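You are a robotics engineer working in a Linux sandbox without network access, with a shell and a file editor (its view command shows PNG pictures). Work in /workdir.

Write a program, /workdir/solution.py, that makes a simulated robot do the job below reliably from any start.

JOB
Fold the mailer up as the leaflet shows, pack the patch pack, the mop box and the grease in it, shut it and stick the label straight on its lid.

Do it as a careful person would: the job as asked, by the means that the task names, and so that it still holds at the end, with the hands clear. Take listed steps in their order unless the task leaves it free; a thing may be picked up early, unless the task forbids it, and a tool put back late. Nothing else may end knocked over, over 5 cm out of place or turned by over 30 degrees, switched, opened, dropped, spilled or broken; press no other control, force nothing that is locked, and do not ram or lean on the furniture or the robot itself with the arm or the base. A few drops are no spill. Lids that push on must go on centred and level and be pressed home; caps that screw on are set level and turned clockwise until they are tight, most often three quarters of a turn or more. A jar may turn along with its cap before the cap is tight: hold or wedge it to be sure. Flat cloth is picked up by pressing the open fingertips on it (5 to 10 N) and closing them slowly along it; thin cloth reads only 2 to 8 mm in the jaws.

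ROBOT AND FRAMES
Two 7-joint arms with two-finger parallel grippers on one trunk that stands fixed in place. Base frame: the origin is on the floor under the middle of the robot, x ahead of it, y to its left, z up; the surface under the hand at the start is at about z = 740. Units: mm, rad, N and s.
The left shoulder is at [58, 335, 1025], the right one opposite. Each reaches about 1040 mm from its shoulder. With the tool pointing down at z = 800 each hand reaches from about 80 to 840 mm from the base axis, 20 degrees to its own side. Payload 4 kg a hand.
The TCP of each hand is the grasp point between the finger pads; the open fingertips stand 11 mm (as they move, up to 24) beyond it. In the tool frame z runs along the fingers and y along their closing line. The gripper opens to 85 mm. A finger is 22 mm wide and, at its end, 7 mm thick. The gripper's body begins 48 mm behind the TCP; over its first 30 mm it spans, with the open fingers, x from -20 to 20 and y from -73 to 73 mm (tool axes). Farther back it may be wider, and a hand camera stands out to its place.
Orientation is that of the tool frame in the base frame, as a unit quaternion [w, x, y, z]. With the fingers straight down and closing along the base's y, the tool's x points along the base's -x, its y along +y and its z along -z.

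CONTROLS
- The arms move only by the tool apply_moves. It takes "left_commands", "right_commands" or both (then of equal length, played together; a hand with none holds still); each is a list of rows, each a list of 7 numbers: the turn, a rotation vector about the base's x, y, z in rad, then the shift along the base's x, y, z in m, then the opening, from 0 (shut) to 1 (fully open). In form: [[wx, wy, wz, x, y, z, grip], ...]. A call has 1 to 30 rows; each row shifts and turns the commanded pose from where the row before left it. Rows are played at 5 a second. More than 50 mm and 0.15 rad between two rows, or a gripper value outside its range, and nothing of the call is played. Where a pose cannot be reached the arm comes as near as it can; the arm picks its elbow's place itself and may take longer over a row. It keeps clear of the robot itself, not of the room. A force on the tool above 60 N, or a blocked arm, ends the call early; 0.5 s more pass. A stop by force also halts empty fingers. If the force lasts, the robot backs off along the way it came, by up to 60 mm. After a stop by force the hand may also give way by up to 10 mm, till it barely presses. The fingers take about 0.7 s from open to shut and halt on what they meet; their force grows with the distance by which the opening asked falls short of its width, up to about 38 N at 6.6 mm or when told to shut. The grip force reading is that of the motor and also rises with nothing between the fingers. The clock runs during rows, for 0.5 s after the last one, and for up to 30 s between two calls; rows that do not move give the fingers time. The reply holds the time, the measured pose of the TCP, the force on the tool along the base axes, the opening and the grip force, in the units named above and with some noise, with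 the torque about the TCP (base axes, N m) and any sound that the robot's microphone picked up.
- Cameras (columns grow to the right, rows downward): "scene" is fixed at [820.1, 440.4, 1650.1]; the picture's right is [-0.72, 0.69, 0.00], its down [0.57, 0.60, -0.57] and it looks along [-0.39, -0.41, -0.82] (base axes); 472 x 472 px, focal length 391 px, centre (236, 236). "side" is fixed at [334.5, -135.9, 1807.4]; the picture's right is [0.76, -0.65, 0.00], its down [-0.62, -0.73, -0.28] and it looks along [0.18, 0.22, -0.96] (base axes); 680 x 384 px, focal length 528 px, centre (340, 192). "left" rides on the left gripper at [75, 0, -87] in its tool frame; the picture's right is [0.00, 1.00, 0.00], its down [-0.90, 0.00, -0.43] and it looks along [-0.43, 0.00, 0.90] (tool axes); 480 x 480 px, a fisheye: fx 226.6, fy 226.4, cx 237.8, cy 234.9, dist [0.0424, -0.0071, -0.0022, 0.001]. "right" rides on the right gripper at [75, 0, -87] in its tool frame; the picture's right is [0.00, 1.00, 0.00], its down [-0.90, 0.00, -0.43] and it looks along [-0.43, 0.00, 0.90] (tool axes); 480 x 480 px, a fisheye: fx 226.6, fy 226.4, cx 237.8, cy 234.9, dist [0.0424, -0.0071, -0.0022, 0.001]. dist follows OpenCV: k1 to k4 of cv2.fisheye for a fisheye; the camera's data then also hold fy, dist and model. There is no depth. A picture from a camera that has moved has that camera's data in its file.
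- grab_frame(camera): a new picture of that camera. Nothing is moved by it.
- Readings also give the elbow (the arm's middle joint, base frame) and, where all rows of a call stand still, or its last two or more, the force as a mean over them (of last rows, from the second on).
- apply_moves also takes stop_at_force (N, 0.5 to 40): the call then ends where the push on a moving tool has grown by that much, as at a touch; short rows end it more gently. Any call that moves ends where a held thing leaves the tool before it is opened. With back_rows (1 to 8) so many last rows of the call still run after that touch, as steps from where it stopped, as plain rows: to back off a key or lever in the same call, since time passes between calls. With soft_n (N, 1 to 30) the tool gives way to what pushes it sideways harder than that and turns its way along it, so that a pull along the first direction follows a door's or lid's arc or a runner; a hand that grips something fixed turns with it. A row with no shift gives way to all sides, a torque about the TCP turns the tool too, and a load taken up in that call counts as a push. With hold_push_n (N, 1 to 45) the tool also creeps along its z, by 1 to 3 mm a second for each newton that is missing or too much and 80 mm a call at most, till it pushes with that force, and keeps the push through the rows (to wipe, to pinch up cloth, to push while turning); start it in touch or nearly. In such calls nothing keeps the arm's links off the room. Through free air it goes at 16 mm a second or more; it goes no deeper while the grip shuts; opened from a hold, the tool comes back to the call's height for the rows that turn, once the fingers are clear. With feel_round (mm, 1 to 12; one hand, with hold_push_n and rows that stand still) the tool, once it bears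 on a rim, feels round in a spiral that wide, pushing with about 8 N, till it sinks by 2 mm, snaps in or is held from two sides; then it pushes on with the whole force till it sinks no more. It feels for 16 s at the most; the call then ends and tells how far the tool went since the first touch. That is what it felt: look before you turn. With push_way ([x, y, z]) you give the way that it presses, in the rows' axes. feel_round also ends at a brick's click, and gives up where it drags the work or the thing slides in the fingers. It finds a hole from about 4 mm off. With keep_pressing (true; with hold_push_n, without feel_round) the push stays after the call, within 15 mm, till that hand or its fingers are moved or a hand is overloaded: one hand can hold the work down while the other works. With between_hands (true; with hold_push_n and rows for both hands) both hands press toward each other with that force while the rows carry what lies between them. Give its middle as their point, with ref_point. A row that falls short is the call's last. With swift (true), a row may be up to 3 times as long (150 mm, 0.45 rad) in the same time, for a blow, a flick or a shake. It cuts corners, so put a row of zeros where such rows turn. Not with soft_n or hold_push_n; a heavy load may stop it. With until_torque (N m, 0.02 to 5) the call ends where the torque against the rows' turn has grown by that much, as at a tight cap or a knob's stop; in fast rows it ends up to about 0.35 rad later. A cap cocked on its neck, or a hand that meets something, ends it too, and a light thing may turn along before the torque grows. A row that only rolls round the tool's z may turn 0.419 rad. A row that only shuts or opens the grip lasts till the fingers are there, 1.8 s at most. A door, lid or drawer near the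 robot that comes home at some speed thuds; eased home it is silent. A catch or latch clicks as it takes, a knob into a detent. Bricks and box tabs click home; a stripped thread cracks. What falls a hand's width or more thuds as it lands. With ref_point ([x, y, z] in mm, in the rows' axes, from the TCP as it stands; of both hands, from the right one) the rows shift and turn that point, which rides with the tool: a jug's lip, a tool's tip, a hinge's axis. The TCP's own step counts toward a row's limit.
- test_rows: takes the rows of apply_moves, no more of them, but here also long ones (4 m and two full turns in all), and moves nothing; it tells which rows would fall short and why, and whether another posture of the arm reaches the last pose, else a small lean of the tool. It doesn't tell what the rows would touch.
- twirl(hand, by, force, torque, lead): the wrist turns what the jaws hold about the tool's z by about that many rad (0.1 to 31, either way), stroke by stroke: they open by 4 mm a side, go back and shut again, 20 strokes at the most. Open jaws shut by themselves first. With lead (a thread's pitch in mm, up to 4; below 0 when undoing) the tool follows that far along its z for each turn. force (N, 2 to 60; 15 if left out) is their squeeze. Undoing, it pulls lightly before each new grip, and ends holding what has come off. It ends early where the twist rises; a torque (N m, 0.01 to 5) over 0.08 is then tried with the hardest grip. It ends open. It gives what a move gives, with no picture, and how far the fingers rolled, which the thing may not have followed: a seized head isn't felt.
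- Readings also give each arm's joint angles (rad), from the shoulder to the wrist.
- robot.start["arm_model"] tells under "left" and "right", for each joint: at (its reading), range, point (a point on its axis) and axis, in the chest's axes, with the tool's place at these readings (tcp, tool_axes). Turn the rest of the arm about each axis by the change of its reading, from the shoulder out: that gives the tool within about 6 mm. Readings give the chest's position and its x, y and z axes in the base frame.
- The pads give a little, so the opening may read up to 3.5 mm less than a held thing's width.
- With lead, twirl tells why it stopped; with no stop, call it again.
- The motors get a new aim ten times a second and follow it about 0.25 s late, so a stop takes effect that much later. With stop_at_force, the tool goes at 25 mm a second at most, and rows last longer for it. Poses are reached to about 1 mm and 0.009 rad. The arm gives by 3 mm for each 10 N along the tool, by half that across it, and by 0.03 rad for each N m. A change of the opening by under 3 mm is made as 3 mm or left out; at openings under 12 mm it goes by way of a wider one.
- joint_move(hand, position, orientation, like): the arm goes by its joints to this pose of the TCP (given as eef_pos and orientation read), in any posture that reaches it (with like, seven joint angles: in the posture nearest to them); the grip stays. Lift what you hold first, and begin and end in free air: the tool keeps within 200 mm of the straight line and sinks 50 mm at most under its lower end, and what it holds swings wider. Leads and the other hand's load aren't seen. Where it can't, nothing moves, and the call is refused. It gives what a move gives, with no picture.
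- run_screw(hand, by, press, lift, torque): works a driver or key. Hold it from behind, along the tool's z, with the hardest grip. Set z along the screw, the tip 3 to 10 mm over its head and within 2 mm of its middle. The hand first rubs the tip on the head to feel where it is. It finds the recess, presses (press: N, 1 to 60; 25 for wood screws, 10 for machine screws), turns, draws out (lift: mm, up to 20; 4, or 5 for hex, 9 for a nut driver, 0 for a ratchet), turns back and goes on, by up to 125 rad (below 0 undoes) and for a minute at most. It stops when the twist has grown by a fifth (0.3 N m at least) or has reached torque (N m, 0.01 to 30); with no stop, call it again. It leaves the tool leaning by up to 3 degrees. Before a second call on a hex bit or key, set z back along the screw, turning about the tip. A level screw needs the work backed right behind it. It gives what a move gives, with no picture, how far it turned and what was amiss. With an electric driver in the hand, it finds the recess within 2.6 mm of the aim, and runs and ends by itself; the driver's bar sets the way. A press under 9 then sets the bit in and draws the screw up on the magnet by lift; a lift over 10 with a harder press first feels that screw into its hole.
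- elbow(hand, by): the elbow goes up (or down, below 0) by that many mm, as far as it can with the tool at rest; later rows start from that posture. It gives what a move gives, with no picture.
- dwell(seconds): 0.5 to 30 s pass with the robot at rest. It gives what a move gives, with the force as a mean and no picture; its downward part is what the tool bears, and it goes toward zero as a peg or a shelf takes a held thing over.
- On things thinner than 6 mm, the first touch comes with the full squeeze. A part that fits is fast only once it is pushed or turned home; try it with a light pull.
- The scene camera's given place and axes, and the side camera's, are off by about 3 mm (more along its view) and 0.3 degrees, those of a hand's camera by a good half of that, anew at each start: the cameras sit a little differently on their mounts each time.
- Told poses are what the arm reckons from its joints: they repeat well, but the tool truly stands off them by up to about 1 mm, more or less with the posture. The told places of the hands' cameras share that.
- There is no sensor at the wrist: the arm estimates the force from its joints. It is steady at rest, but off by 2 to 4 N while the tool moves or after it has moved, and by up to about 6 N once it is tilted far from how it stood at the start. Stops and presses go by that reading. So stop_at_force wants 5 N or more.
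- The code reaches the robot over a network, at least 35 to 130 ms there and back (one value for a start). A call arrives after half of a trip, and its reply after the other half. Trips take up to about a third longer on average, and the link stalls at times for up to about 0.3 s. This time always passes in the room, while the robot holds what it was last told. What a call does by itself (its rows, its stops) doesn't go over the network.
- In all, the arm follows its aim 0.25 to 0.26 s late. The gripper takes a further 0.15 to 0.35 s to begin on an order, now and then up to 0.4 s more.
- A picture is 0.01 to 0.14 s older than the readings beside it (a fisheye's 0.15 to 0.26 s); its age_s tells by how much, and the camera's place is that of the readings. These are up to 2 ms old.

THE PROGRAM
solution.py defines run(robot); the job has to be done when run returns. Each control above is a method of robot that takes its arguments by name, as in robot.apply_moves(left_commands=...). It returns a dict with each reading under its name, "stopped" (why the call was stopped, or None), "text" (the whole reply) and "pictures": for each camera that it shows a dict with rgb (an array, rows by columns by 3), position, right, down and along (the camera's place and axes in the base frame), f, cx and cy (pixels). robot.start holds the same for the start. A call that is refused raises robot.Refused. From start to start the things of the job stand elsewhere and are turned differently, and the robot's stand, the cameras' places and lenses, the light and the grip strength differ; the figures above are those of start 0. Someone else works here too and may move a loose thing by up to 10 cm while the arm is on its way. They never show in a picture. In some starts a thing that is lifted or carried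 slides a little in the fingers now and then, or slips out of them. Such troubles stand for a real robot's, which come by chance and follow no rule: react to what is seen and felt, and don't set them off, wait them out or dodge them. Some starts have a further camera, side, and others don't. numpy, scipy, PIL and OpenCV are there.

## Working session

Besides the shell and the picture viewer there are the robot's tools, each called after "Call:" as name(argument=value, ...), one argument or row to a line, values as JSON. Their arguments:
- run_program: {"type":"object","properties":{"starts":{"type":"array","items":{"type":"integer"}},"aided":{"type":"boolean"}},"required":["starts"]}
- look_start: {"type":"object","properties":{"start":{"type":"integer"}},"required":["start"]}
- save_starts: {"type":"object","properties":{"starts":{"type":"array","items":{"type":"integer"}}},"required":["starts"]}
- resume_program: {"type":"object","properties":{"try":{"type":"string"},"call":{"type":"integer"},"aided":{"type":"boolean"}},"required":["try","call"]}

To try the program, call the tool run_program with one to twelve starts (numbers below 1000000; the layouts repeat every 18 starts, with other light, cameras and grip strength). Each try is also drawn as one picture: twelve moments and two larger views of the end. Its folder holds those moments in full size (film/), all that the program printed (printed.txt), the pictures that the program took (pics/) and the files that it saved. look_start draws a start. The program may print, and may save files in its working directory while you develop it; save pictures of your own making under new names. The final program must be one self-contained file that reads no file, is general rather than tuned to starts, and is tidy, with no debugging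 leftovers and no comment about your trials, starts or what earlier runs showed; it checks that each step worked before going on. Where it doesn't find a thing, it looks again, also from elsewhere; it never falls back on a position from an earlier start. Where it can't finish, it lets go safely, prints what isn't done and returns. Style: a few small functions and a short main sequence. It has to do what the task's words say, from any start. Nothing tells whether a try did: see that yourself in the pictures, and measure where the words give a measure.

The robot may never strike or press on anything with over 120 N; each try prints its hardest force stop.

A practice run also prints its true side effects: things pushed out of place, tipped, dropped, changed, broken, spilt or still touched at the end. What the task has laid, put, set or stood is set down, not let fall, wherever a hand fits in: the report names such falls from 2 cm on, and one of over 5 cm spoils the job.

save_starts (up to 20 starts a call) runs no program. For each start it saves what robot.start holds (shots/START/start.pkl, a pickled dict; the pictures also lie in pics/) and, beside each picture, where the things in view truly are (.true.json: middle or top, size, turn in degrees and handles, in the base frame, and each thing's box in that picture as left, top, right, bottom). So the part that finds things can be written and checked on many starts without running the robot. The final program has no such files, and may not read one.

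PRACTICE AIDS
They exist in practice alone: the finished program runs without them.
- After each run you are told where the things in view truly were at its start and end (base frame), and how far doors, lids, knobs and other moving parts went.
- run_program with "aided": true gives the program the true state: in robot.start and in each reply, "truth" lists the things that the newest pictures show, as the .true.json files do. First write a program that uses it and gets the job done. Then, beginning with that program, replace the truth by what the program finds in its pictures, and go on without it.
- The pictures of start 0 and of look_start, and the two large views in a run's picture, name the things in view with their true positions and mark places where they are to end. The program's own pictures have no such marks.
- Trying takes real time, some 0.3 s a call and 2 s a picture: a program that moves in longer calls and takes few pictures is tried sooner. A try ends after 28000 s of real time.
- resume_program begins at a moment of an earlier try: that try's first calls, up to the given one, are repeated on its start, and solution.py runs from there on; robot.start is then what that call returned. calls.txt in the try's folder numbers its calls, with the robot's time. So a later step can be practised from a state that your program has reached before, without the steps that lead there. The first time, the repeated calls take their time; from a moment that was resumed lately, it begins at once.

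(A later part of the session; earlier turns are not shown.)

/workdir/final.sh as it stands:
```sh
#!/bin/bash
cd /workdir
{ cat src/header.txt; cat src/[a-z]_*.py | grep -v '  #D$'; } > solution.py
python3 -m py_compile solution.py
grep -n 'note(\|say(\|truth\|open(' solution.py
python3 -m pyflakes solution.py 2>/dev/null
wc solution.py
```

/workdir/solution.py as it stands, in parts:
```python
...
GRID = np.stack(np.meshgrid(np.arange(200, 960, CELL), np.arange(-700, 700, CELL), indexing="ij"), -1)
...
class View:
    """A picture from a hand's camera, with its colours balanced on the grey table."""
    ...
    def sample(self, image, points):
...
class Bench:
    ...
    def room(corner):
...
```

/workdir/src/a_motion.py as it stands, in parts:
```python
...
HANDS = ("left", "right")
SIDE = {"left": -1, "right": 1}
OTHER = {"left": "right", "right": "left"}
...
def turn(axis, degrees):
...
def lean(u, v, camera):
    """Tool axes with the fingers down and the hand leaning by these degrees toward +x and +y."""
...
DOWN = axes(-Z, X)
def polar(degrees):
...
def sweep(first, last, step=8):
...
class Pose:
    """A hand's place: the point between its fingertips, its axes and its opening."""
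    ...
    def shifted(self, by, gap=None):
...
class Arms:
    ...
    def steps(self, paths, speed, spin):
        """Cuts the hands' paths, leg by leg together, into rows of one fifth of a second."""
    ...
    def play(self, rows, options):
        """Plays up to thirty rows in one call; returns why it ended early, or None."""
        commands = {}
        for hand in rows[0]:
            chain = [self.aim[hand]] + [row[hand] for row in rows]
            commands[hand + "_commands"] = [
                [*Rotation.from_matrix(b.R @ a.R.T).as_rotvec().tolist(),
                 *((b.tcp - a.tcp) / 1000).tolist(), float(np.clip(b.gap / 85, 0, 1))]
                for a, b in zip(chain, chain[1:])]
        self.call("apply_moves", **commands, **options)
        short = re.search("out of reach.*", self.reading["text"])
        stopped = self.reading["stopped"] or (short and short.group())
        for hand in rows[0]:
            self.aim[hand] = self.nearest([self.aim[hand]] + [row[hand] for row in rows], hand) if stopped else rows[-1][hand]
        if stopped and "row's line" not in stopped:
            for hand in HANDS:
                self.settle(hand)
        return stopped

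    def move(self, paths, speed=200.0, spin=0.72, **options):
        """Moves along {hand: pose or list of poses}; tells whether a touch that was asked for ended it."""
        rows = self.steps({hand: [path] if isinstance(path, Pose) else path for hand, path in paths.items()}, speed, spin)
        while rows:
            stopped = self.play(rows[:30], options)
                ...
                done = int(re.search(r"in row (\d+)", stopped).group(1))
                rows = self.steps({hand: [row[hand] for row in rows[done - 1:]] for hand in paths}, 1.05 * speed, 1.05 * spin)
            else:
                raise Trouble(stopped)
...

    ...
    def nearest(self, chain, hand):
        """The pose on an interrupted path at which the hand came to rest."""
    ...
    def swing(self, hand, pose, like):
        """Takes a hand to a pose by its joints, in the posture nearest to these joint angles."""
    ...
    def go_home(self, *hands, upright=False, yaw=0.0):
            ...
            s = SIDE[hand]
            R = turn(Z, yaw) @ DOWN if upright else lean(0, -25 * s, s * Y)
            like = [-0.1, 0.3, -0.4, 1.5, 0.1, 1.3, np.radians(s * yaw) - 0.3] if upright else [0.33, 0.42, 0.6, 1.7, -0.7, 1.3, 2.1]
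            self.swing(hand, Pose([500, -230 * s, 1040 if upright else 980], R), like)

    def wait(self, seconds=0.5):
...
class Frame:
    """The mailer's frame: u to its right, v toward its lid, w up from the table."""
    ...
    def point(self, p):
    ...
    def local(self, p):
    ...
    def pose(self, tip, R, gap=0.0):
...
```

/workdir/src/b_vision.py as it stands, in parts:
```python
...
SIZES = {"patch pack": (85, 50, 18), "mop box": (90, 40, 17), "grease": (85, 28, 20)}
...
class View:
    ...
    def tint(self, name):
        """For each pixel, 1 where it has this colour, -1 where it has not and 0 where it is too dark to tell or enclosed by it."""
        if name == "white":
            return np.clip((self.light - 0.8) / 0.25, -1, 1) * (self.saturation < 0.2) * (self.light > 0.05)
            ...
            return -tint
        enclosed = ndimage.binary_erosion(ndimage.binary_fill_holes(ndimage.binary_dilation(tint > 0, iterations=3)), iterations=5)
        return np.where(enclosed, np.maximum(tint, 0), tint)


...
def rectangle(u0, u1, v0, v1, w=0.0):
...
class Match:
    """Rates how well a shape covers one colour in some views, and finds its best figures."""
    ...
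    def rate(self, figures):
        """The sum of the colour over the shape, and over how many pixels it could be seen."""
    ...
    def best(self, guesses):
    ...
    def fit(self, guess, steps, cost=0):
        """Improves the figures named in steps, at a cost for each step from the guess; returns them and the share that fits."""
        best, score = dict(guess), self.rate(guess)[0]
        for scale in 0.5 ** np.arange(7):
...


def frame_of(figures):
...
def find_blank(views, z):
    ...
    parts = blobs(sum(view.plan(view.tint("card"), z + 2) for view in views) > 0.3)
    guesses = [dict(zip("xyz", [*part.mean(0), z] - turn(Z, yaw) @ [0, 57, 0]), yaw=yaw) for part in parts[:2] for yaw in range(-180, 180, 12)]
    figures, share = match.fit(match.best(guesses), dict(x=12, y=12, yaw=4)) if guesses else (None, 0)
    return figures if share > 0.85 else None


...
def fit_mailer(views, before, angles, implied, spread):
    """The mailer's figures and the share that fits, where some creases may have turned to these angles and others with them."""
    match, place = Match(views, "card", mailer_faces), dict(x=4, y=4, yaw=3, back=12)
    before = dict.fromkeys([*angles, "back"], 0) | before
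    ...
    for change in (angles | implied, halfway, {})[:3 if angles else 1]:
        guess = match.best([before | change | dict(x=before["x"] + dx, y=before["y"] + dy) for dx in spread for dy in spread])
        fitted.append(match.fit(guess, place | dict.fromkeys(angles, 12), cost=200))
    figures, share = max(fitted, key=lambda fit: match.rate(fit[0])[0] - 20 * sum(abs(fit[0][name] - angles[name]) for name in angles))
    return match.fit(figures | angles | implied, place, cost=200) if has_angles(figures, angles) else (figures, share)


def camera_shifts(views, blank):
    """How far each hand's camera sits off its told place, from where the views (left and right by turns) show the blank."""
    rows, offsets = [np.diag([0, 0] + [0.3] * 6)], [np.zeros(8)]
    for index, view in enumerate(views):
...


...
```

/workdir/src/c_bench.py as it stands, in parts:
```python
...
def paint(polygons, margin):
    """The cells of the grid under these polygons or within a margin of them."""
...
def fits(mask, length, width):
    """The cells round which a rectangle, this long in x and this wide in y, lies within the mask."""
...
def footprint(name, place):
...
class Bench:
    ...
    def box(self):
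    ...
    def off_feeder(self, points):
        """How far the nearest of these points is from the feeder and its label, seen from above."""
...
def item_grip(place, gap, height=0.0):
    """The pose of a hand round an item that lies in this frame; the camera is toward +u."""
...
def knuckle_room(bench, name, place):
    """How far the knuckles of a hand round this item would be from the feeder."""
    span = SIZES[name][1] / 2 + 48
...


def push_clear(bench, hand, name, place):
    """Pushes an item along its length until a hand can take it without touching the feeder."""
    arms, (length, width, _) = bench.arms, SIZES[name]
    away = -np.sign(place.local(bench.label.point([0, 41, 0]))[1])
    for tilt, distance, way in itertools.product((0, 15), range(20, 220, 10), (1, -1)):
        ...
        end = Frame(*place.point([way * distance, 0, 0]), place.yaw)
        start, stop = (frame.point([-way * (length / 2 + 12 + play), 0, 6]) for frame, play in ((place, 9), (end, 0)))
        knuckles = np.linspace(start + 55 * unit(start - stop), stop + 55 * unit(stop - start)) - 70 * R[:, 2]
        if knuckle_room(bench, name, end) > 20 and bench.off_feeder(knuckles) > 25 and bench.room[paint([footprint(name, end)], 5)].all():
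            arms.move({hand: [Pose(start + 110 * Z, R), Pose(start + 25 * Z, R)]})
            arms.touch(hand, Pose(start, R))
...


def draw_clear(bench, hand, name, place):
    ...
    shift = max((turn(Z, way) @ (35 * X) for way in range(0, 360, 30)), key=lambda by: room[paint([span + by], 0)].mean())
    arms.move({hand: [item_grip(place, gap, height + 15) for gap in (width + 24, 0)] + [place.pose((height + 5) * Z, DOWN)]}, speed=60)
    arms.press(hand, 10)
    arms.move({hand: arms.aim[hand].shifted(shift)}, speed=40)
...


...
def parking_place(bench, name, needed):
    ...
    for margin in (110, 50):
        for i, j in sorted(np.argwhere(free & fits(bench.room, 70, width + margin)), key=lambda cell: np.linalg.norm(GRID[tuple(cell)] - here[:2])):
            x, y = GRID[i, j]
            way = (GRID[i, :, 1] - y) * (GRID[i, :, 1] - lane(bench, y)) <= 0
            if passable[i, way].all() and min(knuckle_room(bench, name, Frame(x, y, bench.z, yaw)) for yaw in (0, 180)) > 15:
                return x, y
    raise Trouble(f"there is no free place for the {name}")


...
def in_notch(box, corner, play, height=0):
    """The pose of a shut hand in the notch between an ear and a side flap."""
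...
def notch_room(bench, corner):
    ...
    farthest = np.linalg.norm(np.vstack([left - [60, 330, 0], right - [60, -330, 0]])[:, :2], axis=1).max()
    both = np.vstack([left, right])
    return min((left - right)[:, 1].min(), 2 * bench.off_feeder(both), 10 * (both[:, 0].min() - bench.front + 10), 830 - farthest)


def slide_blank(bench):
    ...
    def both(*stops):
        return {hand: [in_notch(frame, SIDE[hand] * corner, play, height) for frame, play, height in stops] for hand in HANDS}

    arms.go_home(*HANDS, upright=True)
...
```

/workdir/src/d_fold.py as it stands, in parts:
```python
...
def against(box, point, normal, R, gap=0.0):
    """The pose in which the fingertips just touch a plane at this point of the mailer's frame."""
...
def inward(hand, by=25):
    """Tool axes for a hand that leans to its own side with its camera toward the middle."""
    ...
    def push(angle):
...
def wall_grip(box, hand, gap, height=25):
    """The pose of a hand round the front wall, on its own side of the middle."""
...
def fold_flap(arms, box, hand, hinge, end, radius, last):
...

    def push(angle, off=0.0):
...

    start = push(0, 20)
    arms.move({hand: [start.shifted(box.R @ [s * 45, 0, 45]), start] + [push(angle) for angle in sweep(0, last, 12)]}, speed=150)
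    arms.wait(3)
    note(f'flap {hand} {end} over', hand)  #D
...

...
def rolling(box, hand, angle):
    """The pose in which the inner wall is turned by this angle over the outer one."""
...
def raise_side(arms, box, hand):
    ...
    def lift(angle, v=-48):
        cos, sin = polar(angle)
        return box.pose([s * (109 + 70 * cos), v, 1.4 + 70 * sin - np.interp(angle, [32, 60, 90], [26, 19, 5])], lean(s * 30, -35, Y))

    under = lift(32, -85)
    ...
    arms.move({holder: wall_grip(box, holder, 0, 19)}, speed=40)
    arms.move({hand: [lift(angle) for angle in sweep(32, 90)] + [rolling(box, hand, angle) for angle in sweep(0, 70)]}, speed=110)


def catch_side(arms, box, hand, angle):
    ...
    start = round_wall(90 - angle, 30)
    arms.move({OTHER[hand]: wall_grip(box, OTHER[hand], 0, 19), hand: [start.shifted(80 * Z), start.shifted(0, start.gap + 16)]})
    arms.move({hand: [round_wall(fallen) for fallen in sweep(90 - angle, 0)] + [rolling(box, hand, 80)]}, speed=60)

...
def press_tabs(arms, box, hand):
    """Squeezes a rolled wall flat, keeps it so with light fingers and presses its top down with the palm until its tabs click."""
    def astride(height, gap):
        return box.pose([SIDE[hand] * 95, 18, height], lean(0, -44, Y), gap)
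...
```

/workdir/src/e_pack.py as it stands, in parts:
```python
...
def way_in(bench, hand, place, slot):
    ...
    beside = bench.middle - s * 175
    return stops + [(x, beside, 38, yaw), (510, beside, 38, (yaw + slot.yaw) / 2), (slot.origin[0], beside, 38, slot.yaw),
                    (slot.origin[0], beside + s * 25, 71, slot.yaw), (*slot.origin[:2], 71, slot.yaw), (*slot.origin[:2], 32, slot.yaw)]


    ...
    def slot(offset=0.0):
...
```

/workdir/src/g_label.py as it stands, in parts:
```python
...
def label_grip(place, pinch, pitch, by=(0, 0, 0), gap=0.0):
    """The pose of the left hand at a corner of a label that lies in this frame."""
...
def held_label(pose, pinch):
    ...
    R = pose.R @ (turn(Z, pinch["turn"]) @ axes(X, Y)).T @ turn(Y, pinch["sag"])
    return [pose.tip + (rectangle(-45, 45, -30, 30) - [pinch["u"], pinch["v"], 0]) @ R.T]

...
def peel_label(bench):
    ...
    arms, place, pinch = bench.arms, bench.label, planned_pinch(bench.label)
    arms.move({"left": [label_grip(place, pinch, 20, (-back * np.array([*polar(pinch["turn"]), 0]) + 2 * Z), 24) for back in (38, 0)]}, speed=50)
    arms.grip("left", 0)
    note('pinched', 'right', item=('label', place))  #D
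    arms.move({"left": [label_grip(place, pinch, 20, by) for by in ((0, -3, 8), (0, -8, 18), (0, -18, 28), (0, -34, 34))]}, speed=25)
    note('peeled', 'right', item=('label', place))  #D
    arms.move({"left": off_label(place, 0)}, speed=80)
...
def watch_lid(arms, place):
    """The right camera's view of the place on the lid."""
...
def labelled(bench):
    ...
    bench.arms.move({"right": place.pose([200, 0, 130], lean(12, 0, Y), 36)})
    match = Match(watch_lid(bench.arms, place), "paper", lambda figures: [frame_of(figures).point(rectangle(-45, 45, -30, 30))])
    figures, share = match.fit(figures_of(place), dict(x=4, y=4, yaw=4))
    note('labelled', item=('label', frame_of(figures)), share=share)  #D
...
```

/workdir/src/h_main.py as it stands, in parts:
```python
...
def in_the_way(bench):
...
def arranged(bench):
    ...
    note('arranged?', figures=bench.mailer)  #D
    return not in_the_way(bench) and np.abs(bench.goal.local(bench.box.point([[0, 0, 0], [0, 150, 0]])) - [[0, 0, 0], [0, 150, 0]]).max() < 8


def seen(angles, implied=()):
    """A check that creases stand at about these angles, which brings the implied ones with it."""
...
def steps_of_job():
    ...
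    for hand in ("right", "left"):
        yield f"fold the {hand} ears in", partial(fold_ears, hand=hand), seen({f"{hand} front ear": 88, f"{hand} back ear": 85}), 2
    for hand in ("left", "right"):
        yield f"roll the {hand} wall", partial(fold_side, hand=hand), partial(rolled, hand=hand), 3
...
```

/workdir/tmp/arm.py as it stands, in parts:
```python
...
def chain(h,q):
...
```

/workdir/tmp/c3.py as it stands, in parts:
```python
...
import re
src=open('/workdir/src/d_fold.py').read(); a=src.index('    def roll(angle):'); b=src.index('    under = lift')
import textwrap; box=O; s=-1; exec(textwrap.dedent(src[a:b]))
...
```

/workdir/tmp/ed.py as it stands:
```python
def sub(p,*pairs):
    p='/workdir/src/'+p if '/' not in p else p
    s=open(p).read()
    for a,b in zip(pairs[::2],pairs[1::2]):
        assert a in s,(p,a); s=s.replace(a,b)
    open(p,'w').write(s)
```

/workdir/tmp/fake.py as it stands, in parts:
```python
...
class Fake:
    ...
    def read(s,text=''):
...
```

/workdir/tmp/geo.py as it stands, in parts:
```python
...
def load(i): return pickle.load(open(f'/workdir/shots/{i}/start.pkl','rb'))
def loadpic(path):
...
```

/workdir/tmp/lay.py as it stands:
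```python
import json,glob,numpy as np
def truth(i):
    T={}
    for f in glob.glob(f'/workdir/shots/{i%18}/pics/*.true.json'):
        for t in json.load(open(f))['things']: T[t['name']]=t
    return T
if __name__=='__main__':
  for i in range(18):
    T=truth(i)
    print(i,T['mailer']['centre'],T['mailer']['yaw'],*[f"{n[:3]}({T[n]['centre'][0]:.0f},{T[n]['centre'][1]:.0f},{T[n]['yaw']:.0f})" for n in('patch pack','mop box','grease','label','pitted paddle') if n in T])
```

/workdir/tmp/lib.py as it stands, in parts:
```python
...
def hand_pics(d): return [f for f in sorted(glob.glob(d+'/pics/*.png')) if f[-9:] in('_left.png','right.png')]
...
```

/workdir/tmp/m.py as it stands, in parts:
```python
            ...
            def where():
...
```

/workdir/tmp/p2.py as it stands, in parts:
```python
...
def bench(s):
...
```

View /workdir/tmp/a.png

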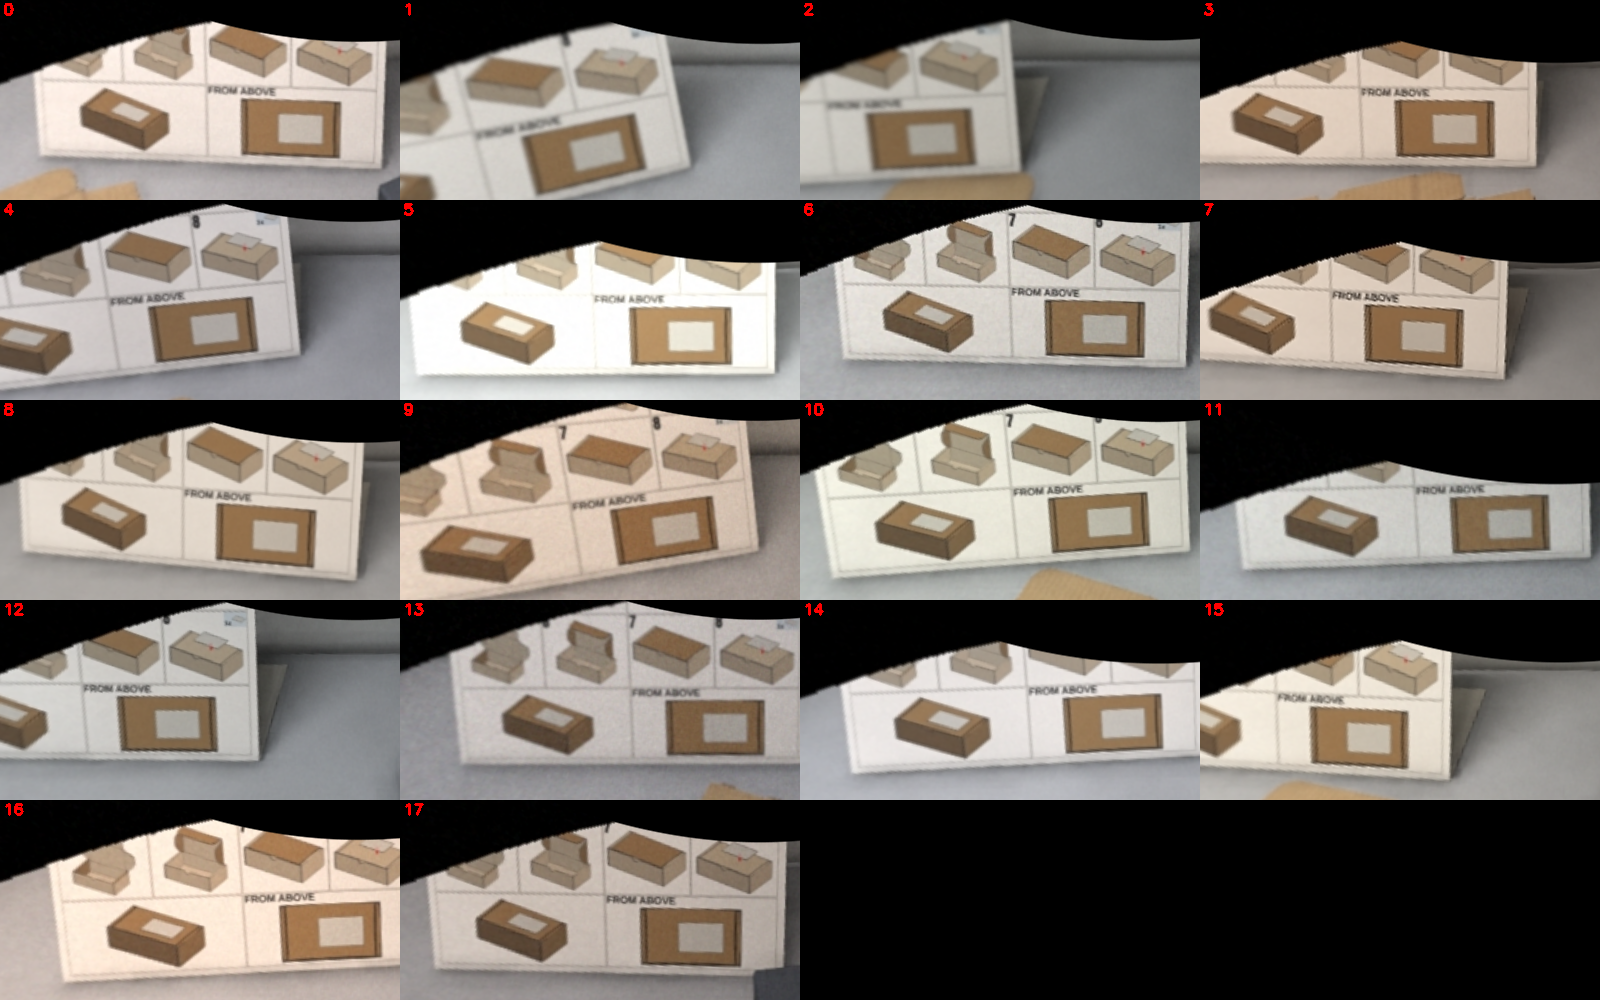

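```bash
cd /workdir && grep -rn "LABEL_SPOT\b" --include=*.py runs/0[34]*/solution.py | grep "= np" | awk -F: '{print $1, $3}' | cut -c1-100 | sort -k2 | uniq -f1; python3 - <<'E'
import json,glob
names={}
for f in glob.glob('/workdir/shots/*/pics/*.true.json')[:40]:
    for t in (lambda d: d if isinstance(d,list) else d.get('things',d))(json.load(open(f))):
        if 'label' in t['name'] or 'goal' in json.dumps(t): names.setdefault(t['name'],t)
for n,t in names.items(): print(json.dumps(t)[:400])
E
python3 - <<'E'
import cv2,glob,numpy as np,sys,pickle
sys.path.insert(0,'/workdir/tmp')
from lib import *
from geo import loadpic
ims=[]; Bn=pickle.load(open('/workdir/tmp/benches.pkl','rb'))
for s in (36,41,42,46,49,52,53,45):
    d=[x for x in sorted(glob.glob(f'/workdir/runs/0[4-6]*_start{s}')) if len(hand_pics(x))>8][0]
    v=View(loadpic(hand_pics(d)[3]),np.zeros(3))
    front=np.median(GRID[:,0,0][Bn[s%18]['bare'].argmax(0)][Bn[s%18]['bare'].any(0)])
    a,b=np.meshgrid(np.linspace(0,-260,1040),np.linspace(130,-20,600))
    P=np.stack([front+450+b*0.6,a,740+b*0.8],-1)
    L=v.sample(v.light,P); S=v.sample(v.saturation,P)
    dark=((L<0.85*np.percentile(L,75))&(S>.15)|(S>.35))&(L>.15)
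    n,lab,st,_=cv2.connectedComponentsWithStats(dark.astype(np.uint8)); 
    for k in 1+np.argsort(-st[1:,4])[:3]:
        m=ndimage.binary_fill_holes(lab==k); hole=m&(lab!=k)
        if hole.sum()>8000:
            hl=ndimage.label(hole)[0]; hole=hl==np.bincount(hl[hole]).argmax()
            (cx,cy),(w,h),an=cv2.minAreaRect(np.argwhere(m)[:,::-1].astype(np.float32)); 
            W=np.sqrt(np.linalg.eigvalsh(np.cov(np.argwhere(m).T))*12); Wl=np.sqrt(np.linalg.eigvalsh(np.cov(np.argwhere(hole).T))*12)
            off=np.argwhere(hole).mean(0)-np.argwhere(m).mean(0); print(s,'box',W,'label',Wl,'off px',off,'mm',off*199.4/W[1])
E
```

```text
runs/038_start21/solution.py LABEL_SPOT = np.array([27, 0, 58.6])
{"name": "label", "centre": [618.0, -292.0, 816.0], "size": [90.0, 60.0, 0.0], "yaw": -97.0, "tilt": 0, "foot_top_z": [815.0, 816.0], "box": [341, 84, 360, 106]}
{"name": "label feeder", "centre": [671.0, -298.0, 777.0], "size": [120.0, 118.0, 75.0], "yaw": -97.0, "tilt": 0, "foot_top_z": [740.0, 815.0], "box": [322, 65, 353, 113]}
36 box [271.6 477.6] label [124.1 198.2] off px [ 4.3 46. ] mm [ 1.8 19.2]
41 box [276.  485.3] label [133.7 207. ] off px [ 1.3 47.8] mm [ 0.5 19.6]
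42 box [268.2 476.6] label [123.3 198.4] off px [ 4.2 46.9] mm [ 1.8 19.6]
46 box [263.  473.7] label [120.1 195.8] off px [-0.7 50.5] mm [-0.3 21.3]
49 box [266.  471.9] label [118.2 194.2] off px [ 2.9 47.8] mm [ 1.2 20.2]
52 box [272.4 482. ] label [125.  200.1] off px [ 0.2 50.2] mm [ 0.1 20.7]
53 box [274.6 484.9] label [125.1 200.6] off px [ 3.8 48.1] mm [ 1.5 19.8]
45 box [264.7 492. ] label [126.9 206.9] off px [-7.2 52.9] mm [-2.9 21.4]
```

```bash
cd /workdir && python3 - <<'E'
import sys; sys.path.insert(0,'tmp')
from ed import sub
sub('g_label.py','LABEL_SPOT = np.array([27, 0, 58.6])','LABEL_SPOT = np.array([21, 0, 58.6])',
'''    arms.move({"left": [label_grip(place, pinch, 20, (-back * np.array([*polar(pinch["turn"]), 0]) + 2 * Z), 24) for back in (38, 0)]}, speed=50)
''','''    way = turn(Z, pinch["turn"]) @ X
    arms.move({"left": [label_grip(place, pinch, 20, 2 * Z - back * way, 24) for back in (38, 0)]}, speed=50)
''','''    arms.move({"left": [label_grip(place, pinch, 20, by) for by in ((0, -3, 8), (0, -8, 18), (0, -18, 28), (0, -34, 34))]}, speed=25)
''','''    arc = (0, -3, 8), (0, -8, 18), (0, -18, 28), (0, -34, 34)
    arms.move({"left": [label_grip(place, pinch, 20, by) for by in arc]}, speed=25)
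''','''    match = Match(watch_lid(bench.arms, place), "paper", lambda figures: [frame_of(figures).point(rectangle(-45, 45, -30, 30))])
''','''    match = Match(watch_lid(bench.arms, place), "paper", lambda figures: [frame_of(figures).point(LABEL)])
''','''(rectangle(-45, 45, -30, 30) - [pinch''','''(LABEL - [pinch''','''LABEL_SPOT = np''','''LABEL = rectangle(-45, 45, -30, 30)
LABEL_SPOT = np''')
sub('a_motion.py','''            self.aim[hand] = self.nearest([self.aim[hand]] + [row[hand] for row in rows], hand) if stopped else rows[-1][hand]
''','''            chain = [self.aim[hand]] + [row[hand] for row in rows]
            self.aim[hand] = self.nearest(chain, hand) if stopped else chain[-1]
''','''                rows = self.steps({hand: [row[hand] for row in rows[done - 1:]] for hand in paths}, 1.05 * speed, 1.05 * spin)
''','''                rest = {hand: [row[hand] for row in rows[done - 1:]] for hand in paths}
                rows = self.steps(rest, 1.05 * speed, 1.05 * spin)
''','''            R = turn(Z, yaw) @ DOWN if upright else lean(0, -25 * s, s * Y)
            like = [-0.1, 0.3, -0.4, 1.5, 0.1, 1.3, np.radians(s * yaw) - 0.3] if upright else [0.33, 0.42, 0.6, 1.7, -0.7, 1.3, 2.1]
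            self.swing(hand, Pose([500, -230 * s, 1040 if upright else 980], R), like)
''','''            if upright:
                posture = [-0.1, 0.3, -0.4, 1.5, 0.1, 1.3, np.radians(s * yaw) - 0.3]
                self.swing(hand, Pose([500, -230 * s, 1040], turn(Z, yaw) @ DOWN), posture)
            else:
                posture = [0.33, 0.42, 0.6, 1.7, -0.7, 1.3, 2.1]
                self.swing(hand, Pose([500, -230 * s, 980], lean(0, -25 * s, s * Y)), posture)
''')
sub('b_vision.py','''        """For each pixel, 1 where it has this colour, -1 where it has not and 0 where it is too dark to tell or enclosed by it."""
''','''        """For each pixel, 1 where it has this colour, -1 where not and 0 where it is too dark or enclosed by it."""
''','''        enclosed = ndimage.binary_erosion(ndimage.binary_fill_holes(ndimage.binary_dilation(tint > 0, iterations=3)), iterations=5)
        return np.where(enclosed, np.maximum(tint, 0), tint)
''','''        filled = ndimage.binary_fill_holes(ndimage.binary_dilation(tint > 0, iterations=3))
        return np.where(ndimage.binary_erosion(filled, iterations=5), np.maximum(tint, 0), tint)
''','''        """Improves the figures named in steps, at a cost for each step from the guess; returns them and the share that fits."""
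''','''        """Improves the figures in steps, at a cost for each step from the guess; returns them and the share that fits."""
''','''    guesses = [dict(zip("xyz", [*part.mean(0), z] - turn(Z, yaw) @ [0, 57, 0]), yaw=yaw) for part in parts[:2] for yaw in range(-180, 180, 12)]
''','''    guesses = [dict(zip("xyz", [*part.mean(0), z] - turn(Z, yaw) @ [0, 57, 0]), yaw=yaw)
               for part in parts[:2] for yaw in range(-180, 180, 12)]
''','''    """The mailer's figures and the share that fits, where some creases may have turned to these angles and others with them."""
''','''    """The mailer's figures and the share that fits, where creases may have turned to these angles and others with them."""
''','''        guess = match.best([before | change | dict(x=before["x"] + dx, y=before["y"] + dy) for dx in spread for dy in spread])
''','''        guess = match.best([before | change | dict(x=before["x"] + dx, y=before["y"] + dy)
                            for dx, dy in itertools.product(spread, spread)])
''','''    figures, share = max(fitted, key=lambda fit: match.rate(fit[0])[0] - 20 * sum(abs(fit[0][name] - angles[name]) for name in angles))
''','''
    def merit(fit):
        return match.rate(fit[0])[0] - 20 * sum(abs(fit[0][name] - angles[name]) for name in angles)

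    figures, share = max(fitted, key=merit)
''','''    """How far each hand's camera sits off its told place, from where the views (left and right by turns) show the blank."""
''','''    """How far each hand's camera sits off its told place, from where views (left and right by turns) show the blank."""
''')
sub('c_bench.py','''        if knuckle_room(bench, name, end) > 20 and bench.off_feeder(knuckles) > 25 and bench.room[paint([footprint(name, end)], 5)].all():
''','''        if (knuckle_room(bench, name, end) > 20 and bench.off_feeder(knuckles) > 25
                and bench.room[paint([footprint(name, end)], 5)].all()):
''','''    arms.move({hand: [item_grip(place, gap, height + 15) for gap in (width + 24, 0)] + [place.pose((height + 5) * Z, DOWN)]}, speed=60)
''','''    above = [item_grip(place, gap, height + 15) for gap in (width + 24, 0)]
    arms.move({hand: above + [place.pose((height + 5) * Z, DOWN)]}, speed=60)
''','''        for i, j in sorted(np.argwhere(free & fits(bench.room, 70, width + margin)), key=lambda cell: np.linalg.norm(GRID[tuple(cell)] - here[:2])):
''','''        cells = np.argwhere(free & fits(bench.room, 70, width + margin))
        for i, j in sorted(cells, key=lambda cell: np.linalg.norm(GRID[tuple(cell)] - here[:2])):
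''','''            if passable[i, way].all() and min(knuckle_room(bench, name, Frame(x, y, bench.z, yaw)) for yaw in (0, 180)) > 15:
''','''            if passable[i, way].all() and all(knuckle_room(bench, name, Frame(x, y, bench.z, yaw)) > 15 for yaw in (0, 180)):
''','''    both = np.vstack([left, right])
    return min((left - right)[:, 1].min(), 2 * bench.off_feeder(both), 10 * (both[:, 0].min() - bench.front + 10), 830 - farthest)
''','''    both = np.vstack([left, right])
    overlap = both[:, 0].min() - bench.front + 10
    return min((left - right)[:, 1].min(), 2 * bench.off_feeder(both), 10 * overlap, 830 - farthest)
''','''        return {hand: [in_notch(frame, SIDE[hand] * corner, play, height) for frame, play, height in stops] for hand in HANDS}
''','''        return {hand: [in_notch(frame, s * corner, play, height) for frame, play, height in stops] for hand, s in SIDE.items()}
'''.replace('''[in_notch(frame, s * corner, play, height) for frame, play, height in stops] for hand, s in SIDE.items()}''','''[in_notch(frame, s * corner, *rest) for frame, *rest in stops] for hand, s in SIDE.items()}'''),
'''    knuckles''' if False else '''        start, stop = (frame.point([-way * (length / 2 + 12 + play), 0, 6]) for frame, play in ((place, 9), (end, 0)))
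''','''        start, stop = (frame.point([-way * (length / 2 + 12 + play), 0, 6]) for frame, play in ((place, 9), (end, 0)))
''')
sub('d_fold.py','''    arms.move({hand: [start.shifted(box.R @ [s * 45, 0, 45]), start] + [push(angle) for angle in sweep(0, last, 12)]}, speed=150)
''','''    approach = [start.shifted(box.R @ [s * 45, 0, 45]), start]
    arms.move({hand: approach + [push(angle) for angle in sweep(0, last, 12)]}, speed=150)
''','''        return box.pose([s * (109 + 70 * cos), v, 1.4 + 70 * sin - np.interp(angle, [32, 60, 90], [26, 19, 5])], lean(s * 30, -35, Y))
''','''        below = np.interp(angle, [32, 60, 90], [26, 19, 5])
        return box.pose([s * (109 + 70 * cos), v, 1.4 + 70 * sin - below], lean(s * 30, -35, Y))
''','''    arms.move({hand: [lift(angle) for angle in sweep(32, 90)] + [rolling(box, hand, angle) for angle in sweep(0, 70)]}, speed=110)
''','''    raising = [lift(angle) for angle in sweep(32, 90)]
    arms.move({hand: raising + [rolling(box, hand, angle) for angle in sweep(0, 70)]}, speed=110)
''','''    arms.move({OTHER[hand]: wall_grip(box, OTHER[hand], 0, 19), hand: [start.shifted(80 * Z), start.shifted(0, start.gap + 16)]})
''','''    approach = [start.shifted(80 * Z), start.shifted(0, start.gap + 16)]
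    arms.move({OTHER[hand]: wall_grip(box, OTHER[hand], 0, 19), hand: approach})
''','''    """Squeezes a rolled wall flat, keeps it so with light fingers and presses its top down with the palm until its tabs click."""
''','''    """Squeezes a rolled wall flat, holds it lightly and presses its top down with the palm until its tabs click."""
''')
sub('e_pack.py','''    return stops + [(x, beside, 38, yaw), (510, beside, 38, (yaw + slot.yaw) / 2), (slot.origin[0], beside, 38, slot.yaw),
                    (slot.origin[0], beside + s * 25, 71, slot.yaw), (*slot.origin[:2], 71, slot.yaw), (*slot.origin[:2], 32, slot.yaw)]
''','''    stops += [(x, beside, 38, yaw), (510, beside, 38, (yaw + slot.yaw) / 2)]
    x, y, _ = slot.origin
    return stops + [(x, *stop, slot.yaw) for stop in ((beside, 38), (beside + s * 25, 71), (y, 71), (y, 32))]
''')
sub('h_main.py','''    return not in_the_way(bench) and np.abs(bench.goal.local(bench.box.point([[0, 0, 0], [0, 150, 0]])) - [[0, 0, 0], [0, 150, 0]]).max() < 8
''','''    marks = np.array([(0, 0, 0), (0, 150, 0)])
    return not in_the_way(bench) and np.abs(bench.box.point(marks) - bench.goal.point(marks)).max() < 8
''','''        yield f"fold the {hand} ears in", partial(fold_ears, hand=hand), seen({f"{hand} front ear": 88, f"{hand} back ear": 85}), 2
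''','''        ears = {f"{hand} front ear": 88, f"{hand} back ear": 85}
        yield f"fold the {hand} ears in", partial(fold_ears, hand=hand), seen(ears), 2
''')
E
./final.sh; awk 'length>125 {print FNR": "$0}' solution.py; python3 - <<'E'
import ast
src=open('/workdir/solution.py').read(); t=ast.parse(src)
names={n.id for n in ast.walk(t) if isinstance(n,ast.Name) and isinstance(n.ctx,ast.Load)}|{n.attr for n in ast.walk(t) if isinstance(n,ast.Attribute)}
for n in ast.walk(t):
    if isinstance(n,(ast.FunctionDef,ast.ClassDef)) and n.name not in names: print('unused',n.name)
    if isinstance(n,(ast.Import,ast.ImportFrom)):
        for a in n.names:
            if (a.asname or a.name) not in names: print('unused import',a.name)
    if isinstance(n,ast.FunctionDef):
        st={x.id for x in ast.walk(n) if isinstance(x,ast.Name) and isinstance(x.ctx,ast.Store)}|{a.arg for a in n.args.args}; ld={x.id for x in ast.walk(n) if isinstance(x,ast.Name) and isinstance(x.ctx,ast.Load)}
        if st-ld-{'_','self'}: print(n.name,st-ld)
E
```

```text
 1437  8259 65999 solution.py
979:         return against(box, hinge + radius * np.array([s * cos, -end * sin, 0]) + (1.4 + off) * n, n, swing @ inward(hand, 45))
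push_clear {'width', '_'}
unused run
unused __init__
unused __init__
unused __init__
unused __init__
unused __init__
unused __init__
```

```bash
cd /workdir && python3 - <<'E'
import sys; sys.path.insert(0,'tmp')
from ed import sub
sub('c_bench.py','arms, (length, width, _) = bench.arms, SIZES[name]\n    away','arms, length = bench.arms, SIZES[name][0]\n    away')
sub('d_fold.py','''        return against(box, hinge + radius * np.array([s * cos, -end * sin, 0]) + (1.4 + off) * n, n, swing @ inward(hand, 45))
''','''        on_flap = hinge + radius * np.array([s * cos, -end * sin, 0])
        return against(box, on_flap + (1.4 + off) * n, n, swing @ inward(hand, 45))
''')
E
./final.sh
```

```text
 1438  8260 66016 solution.py
```

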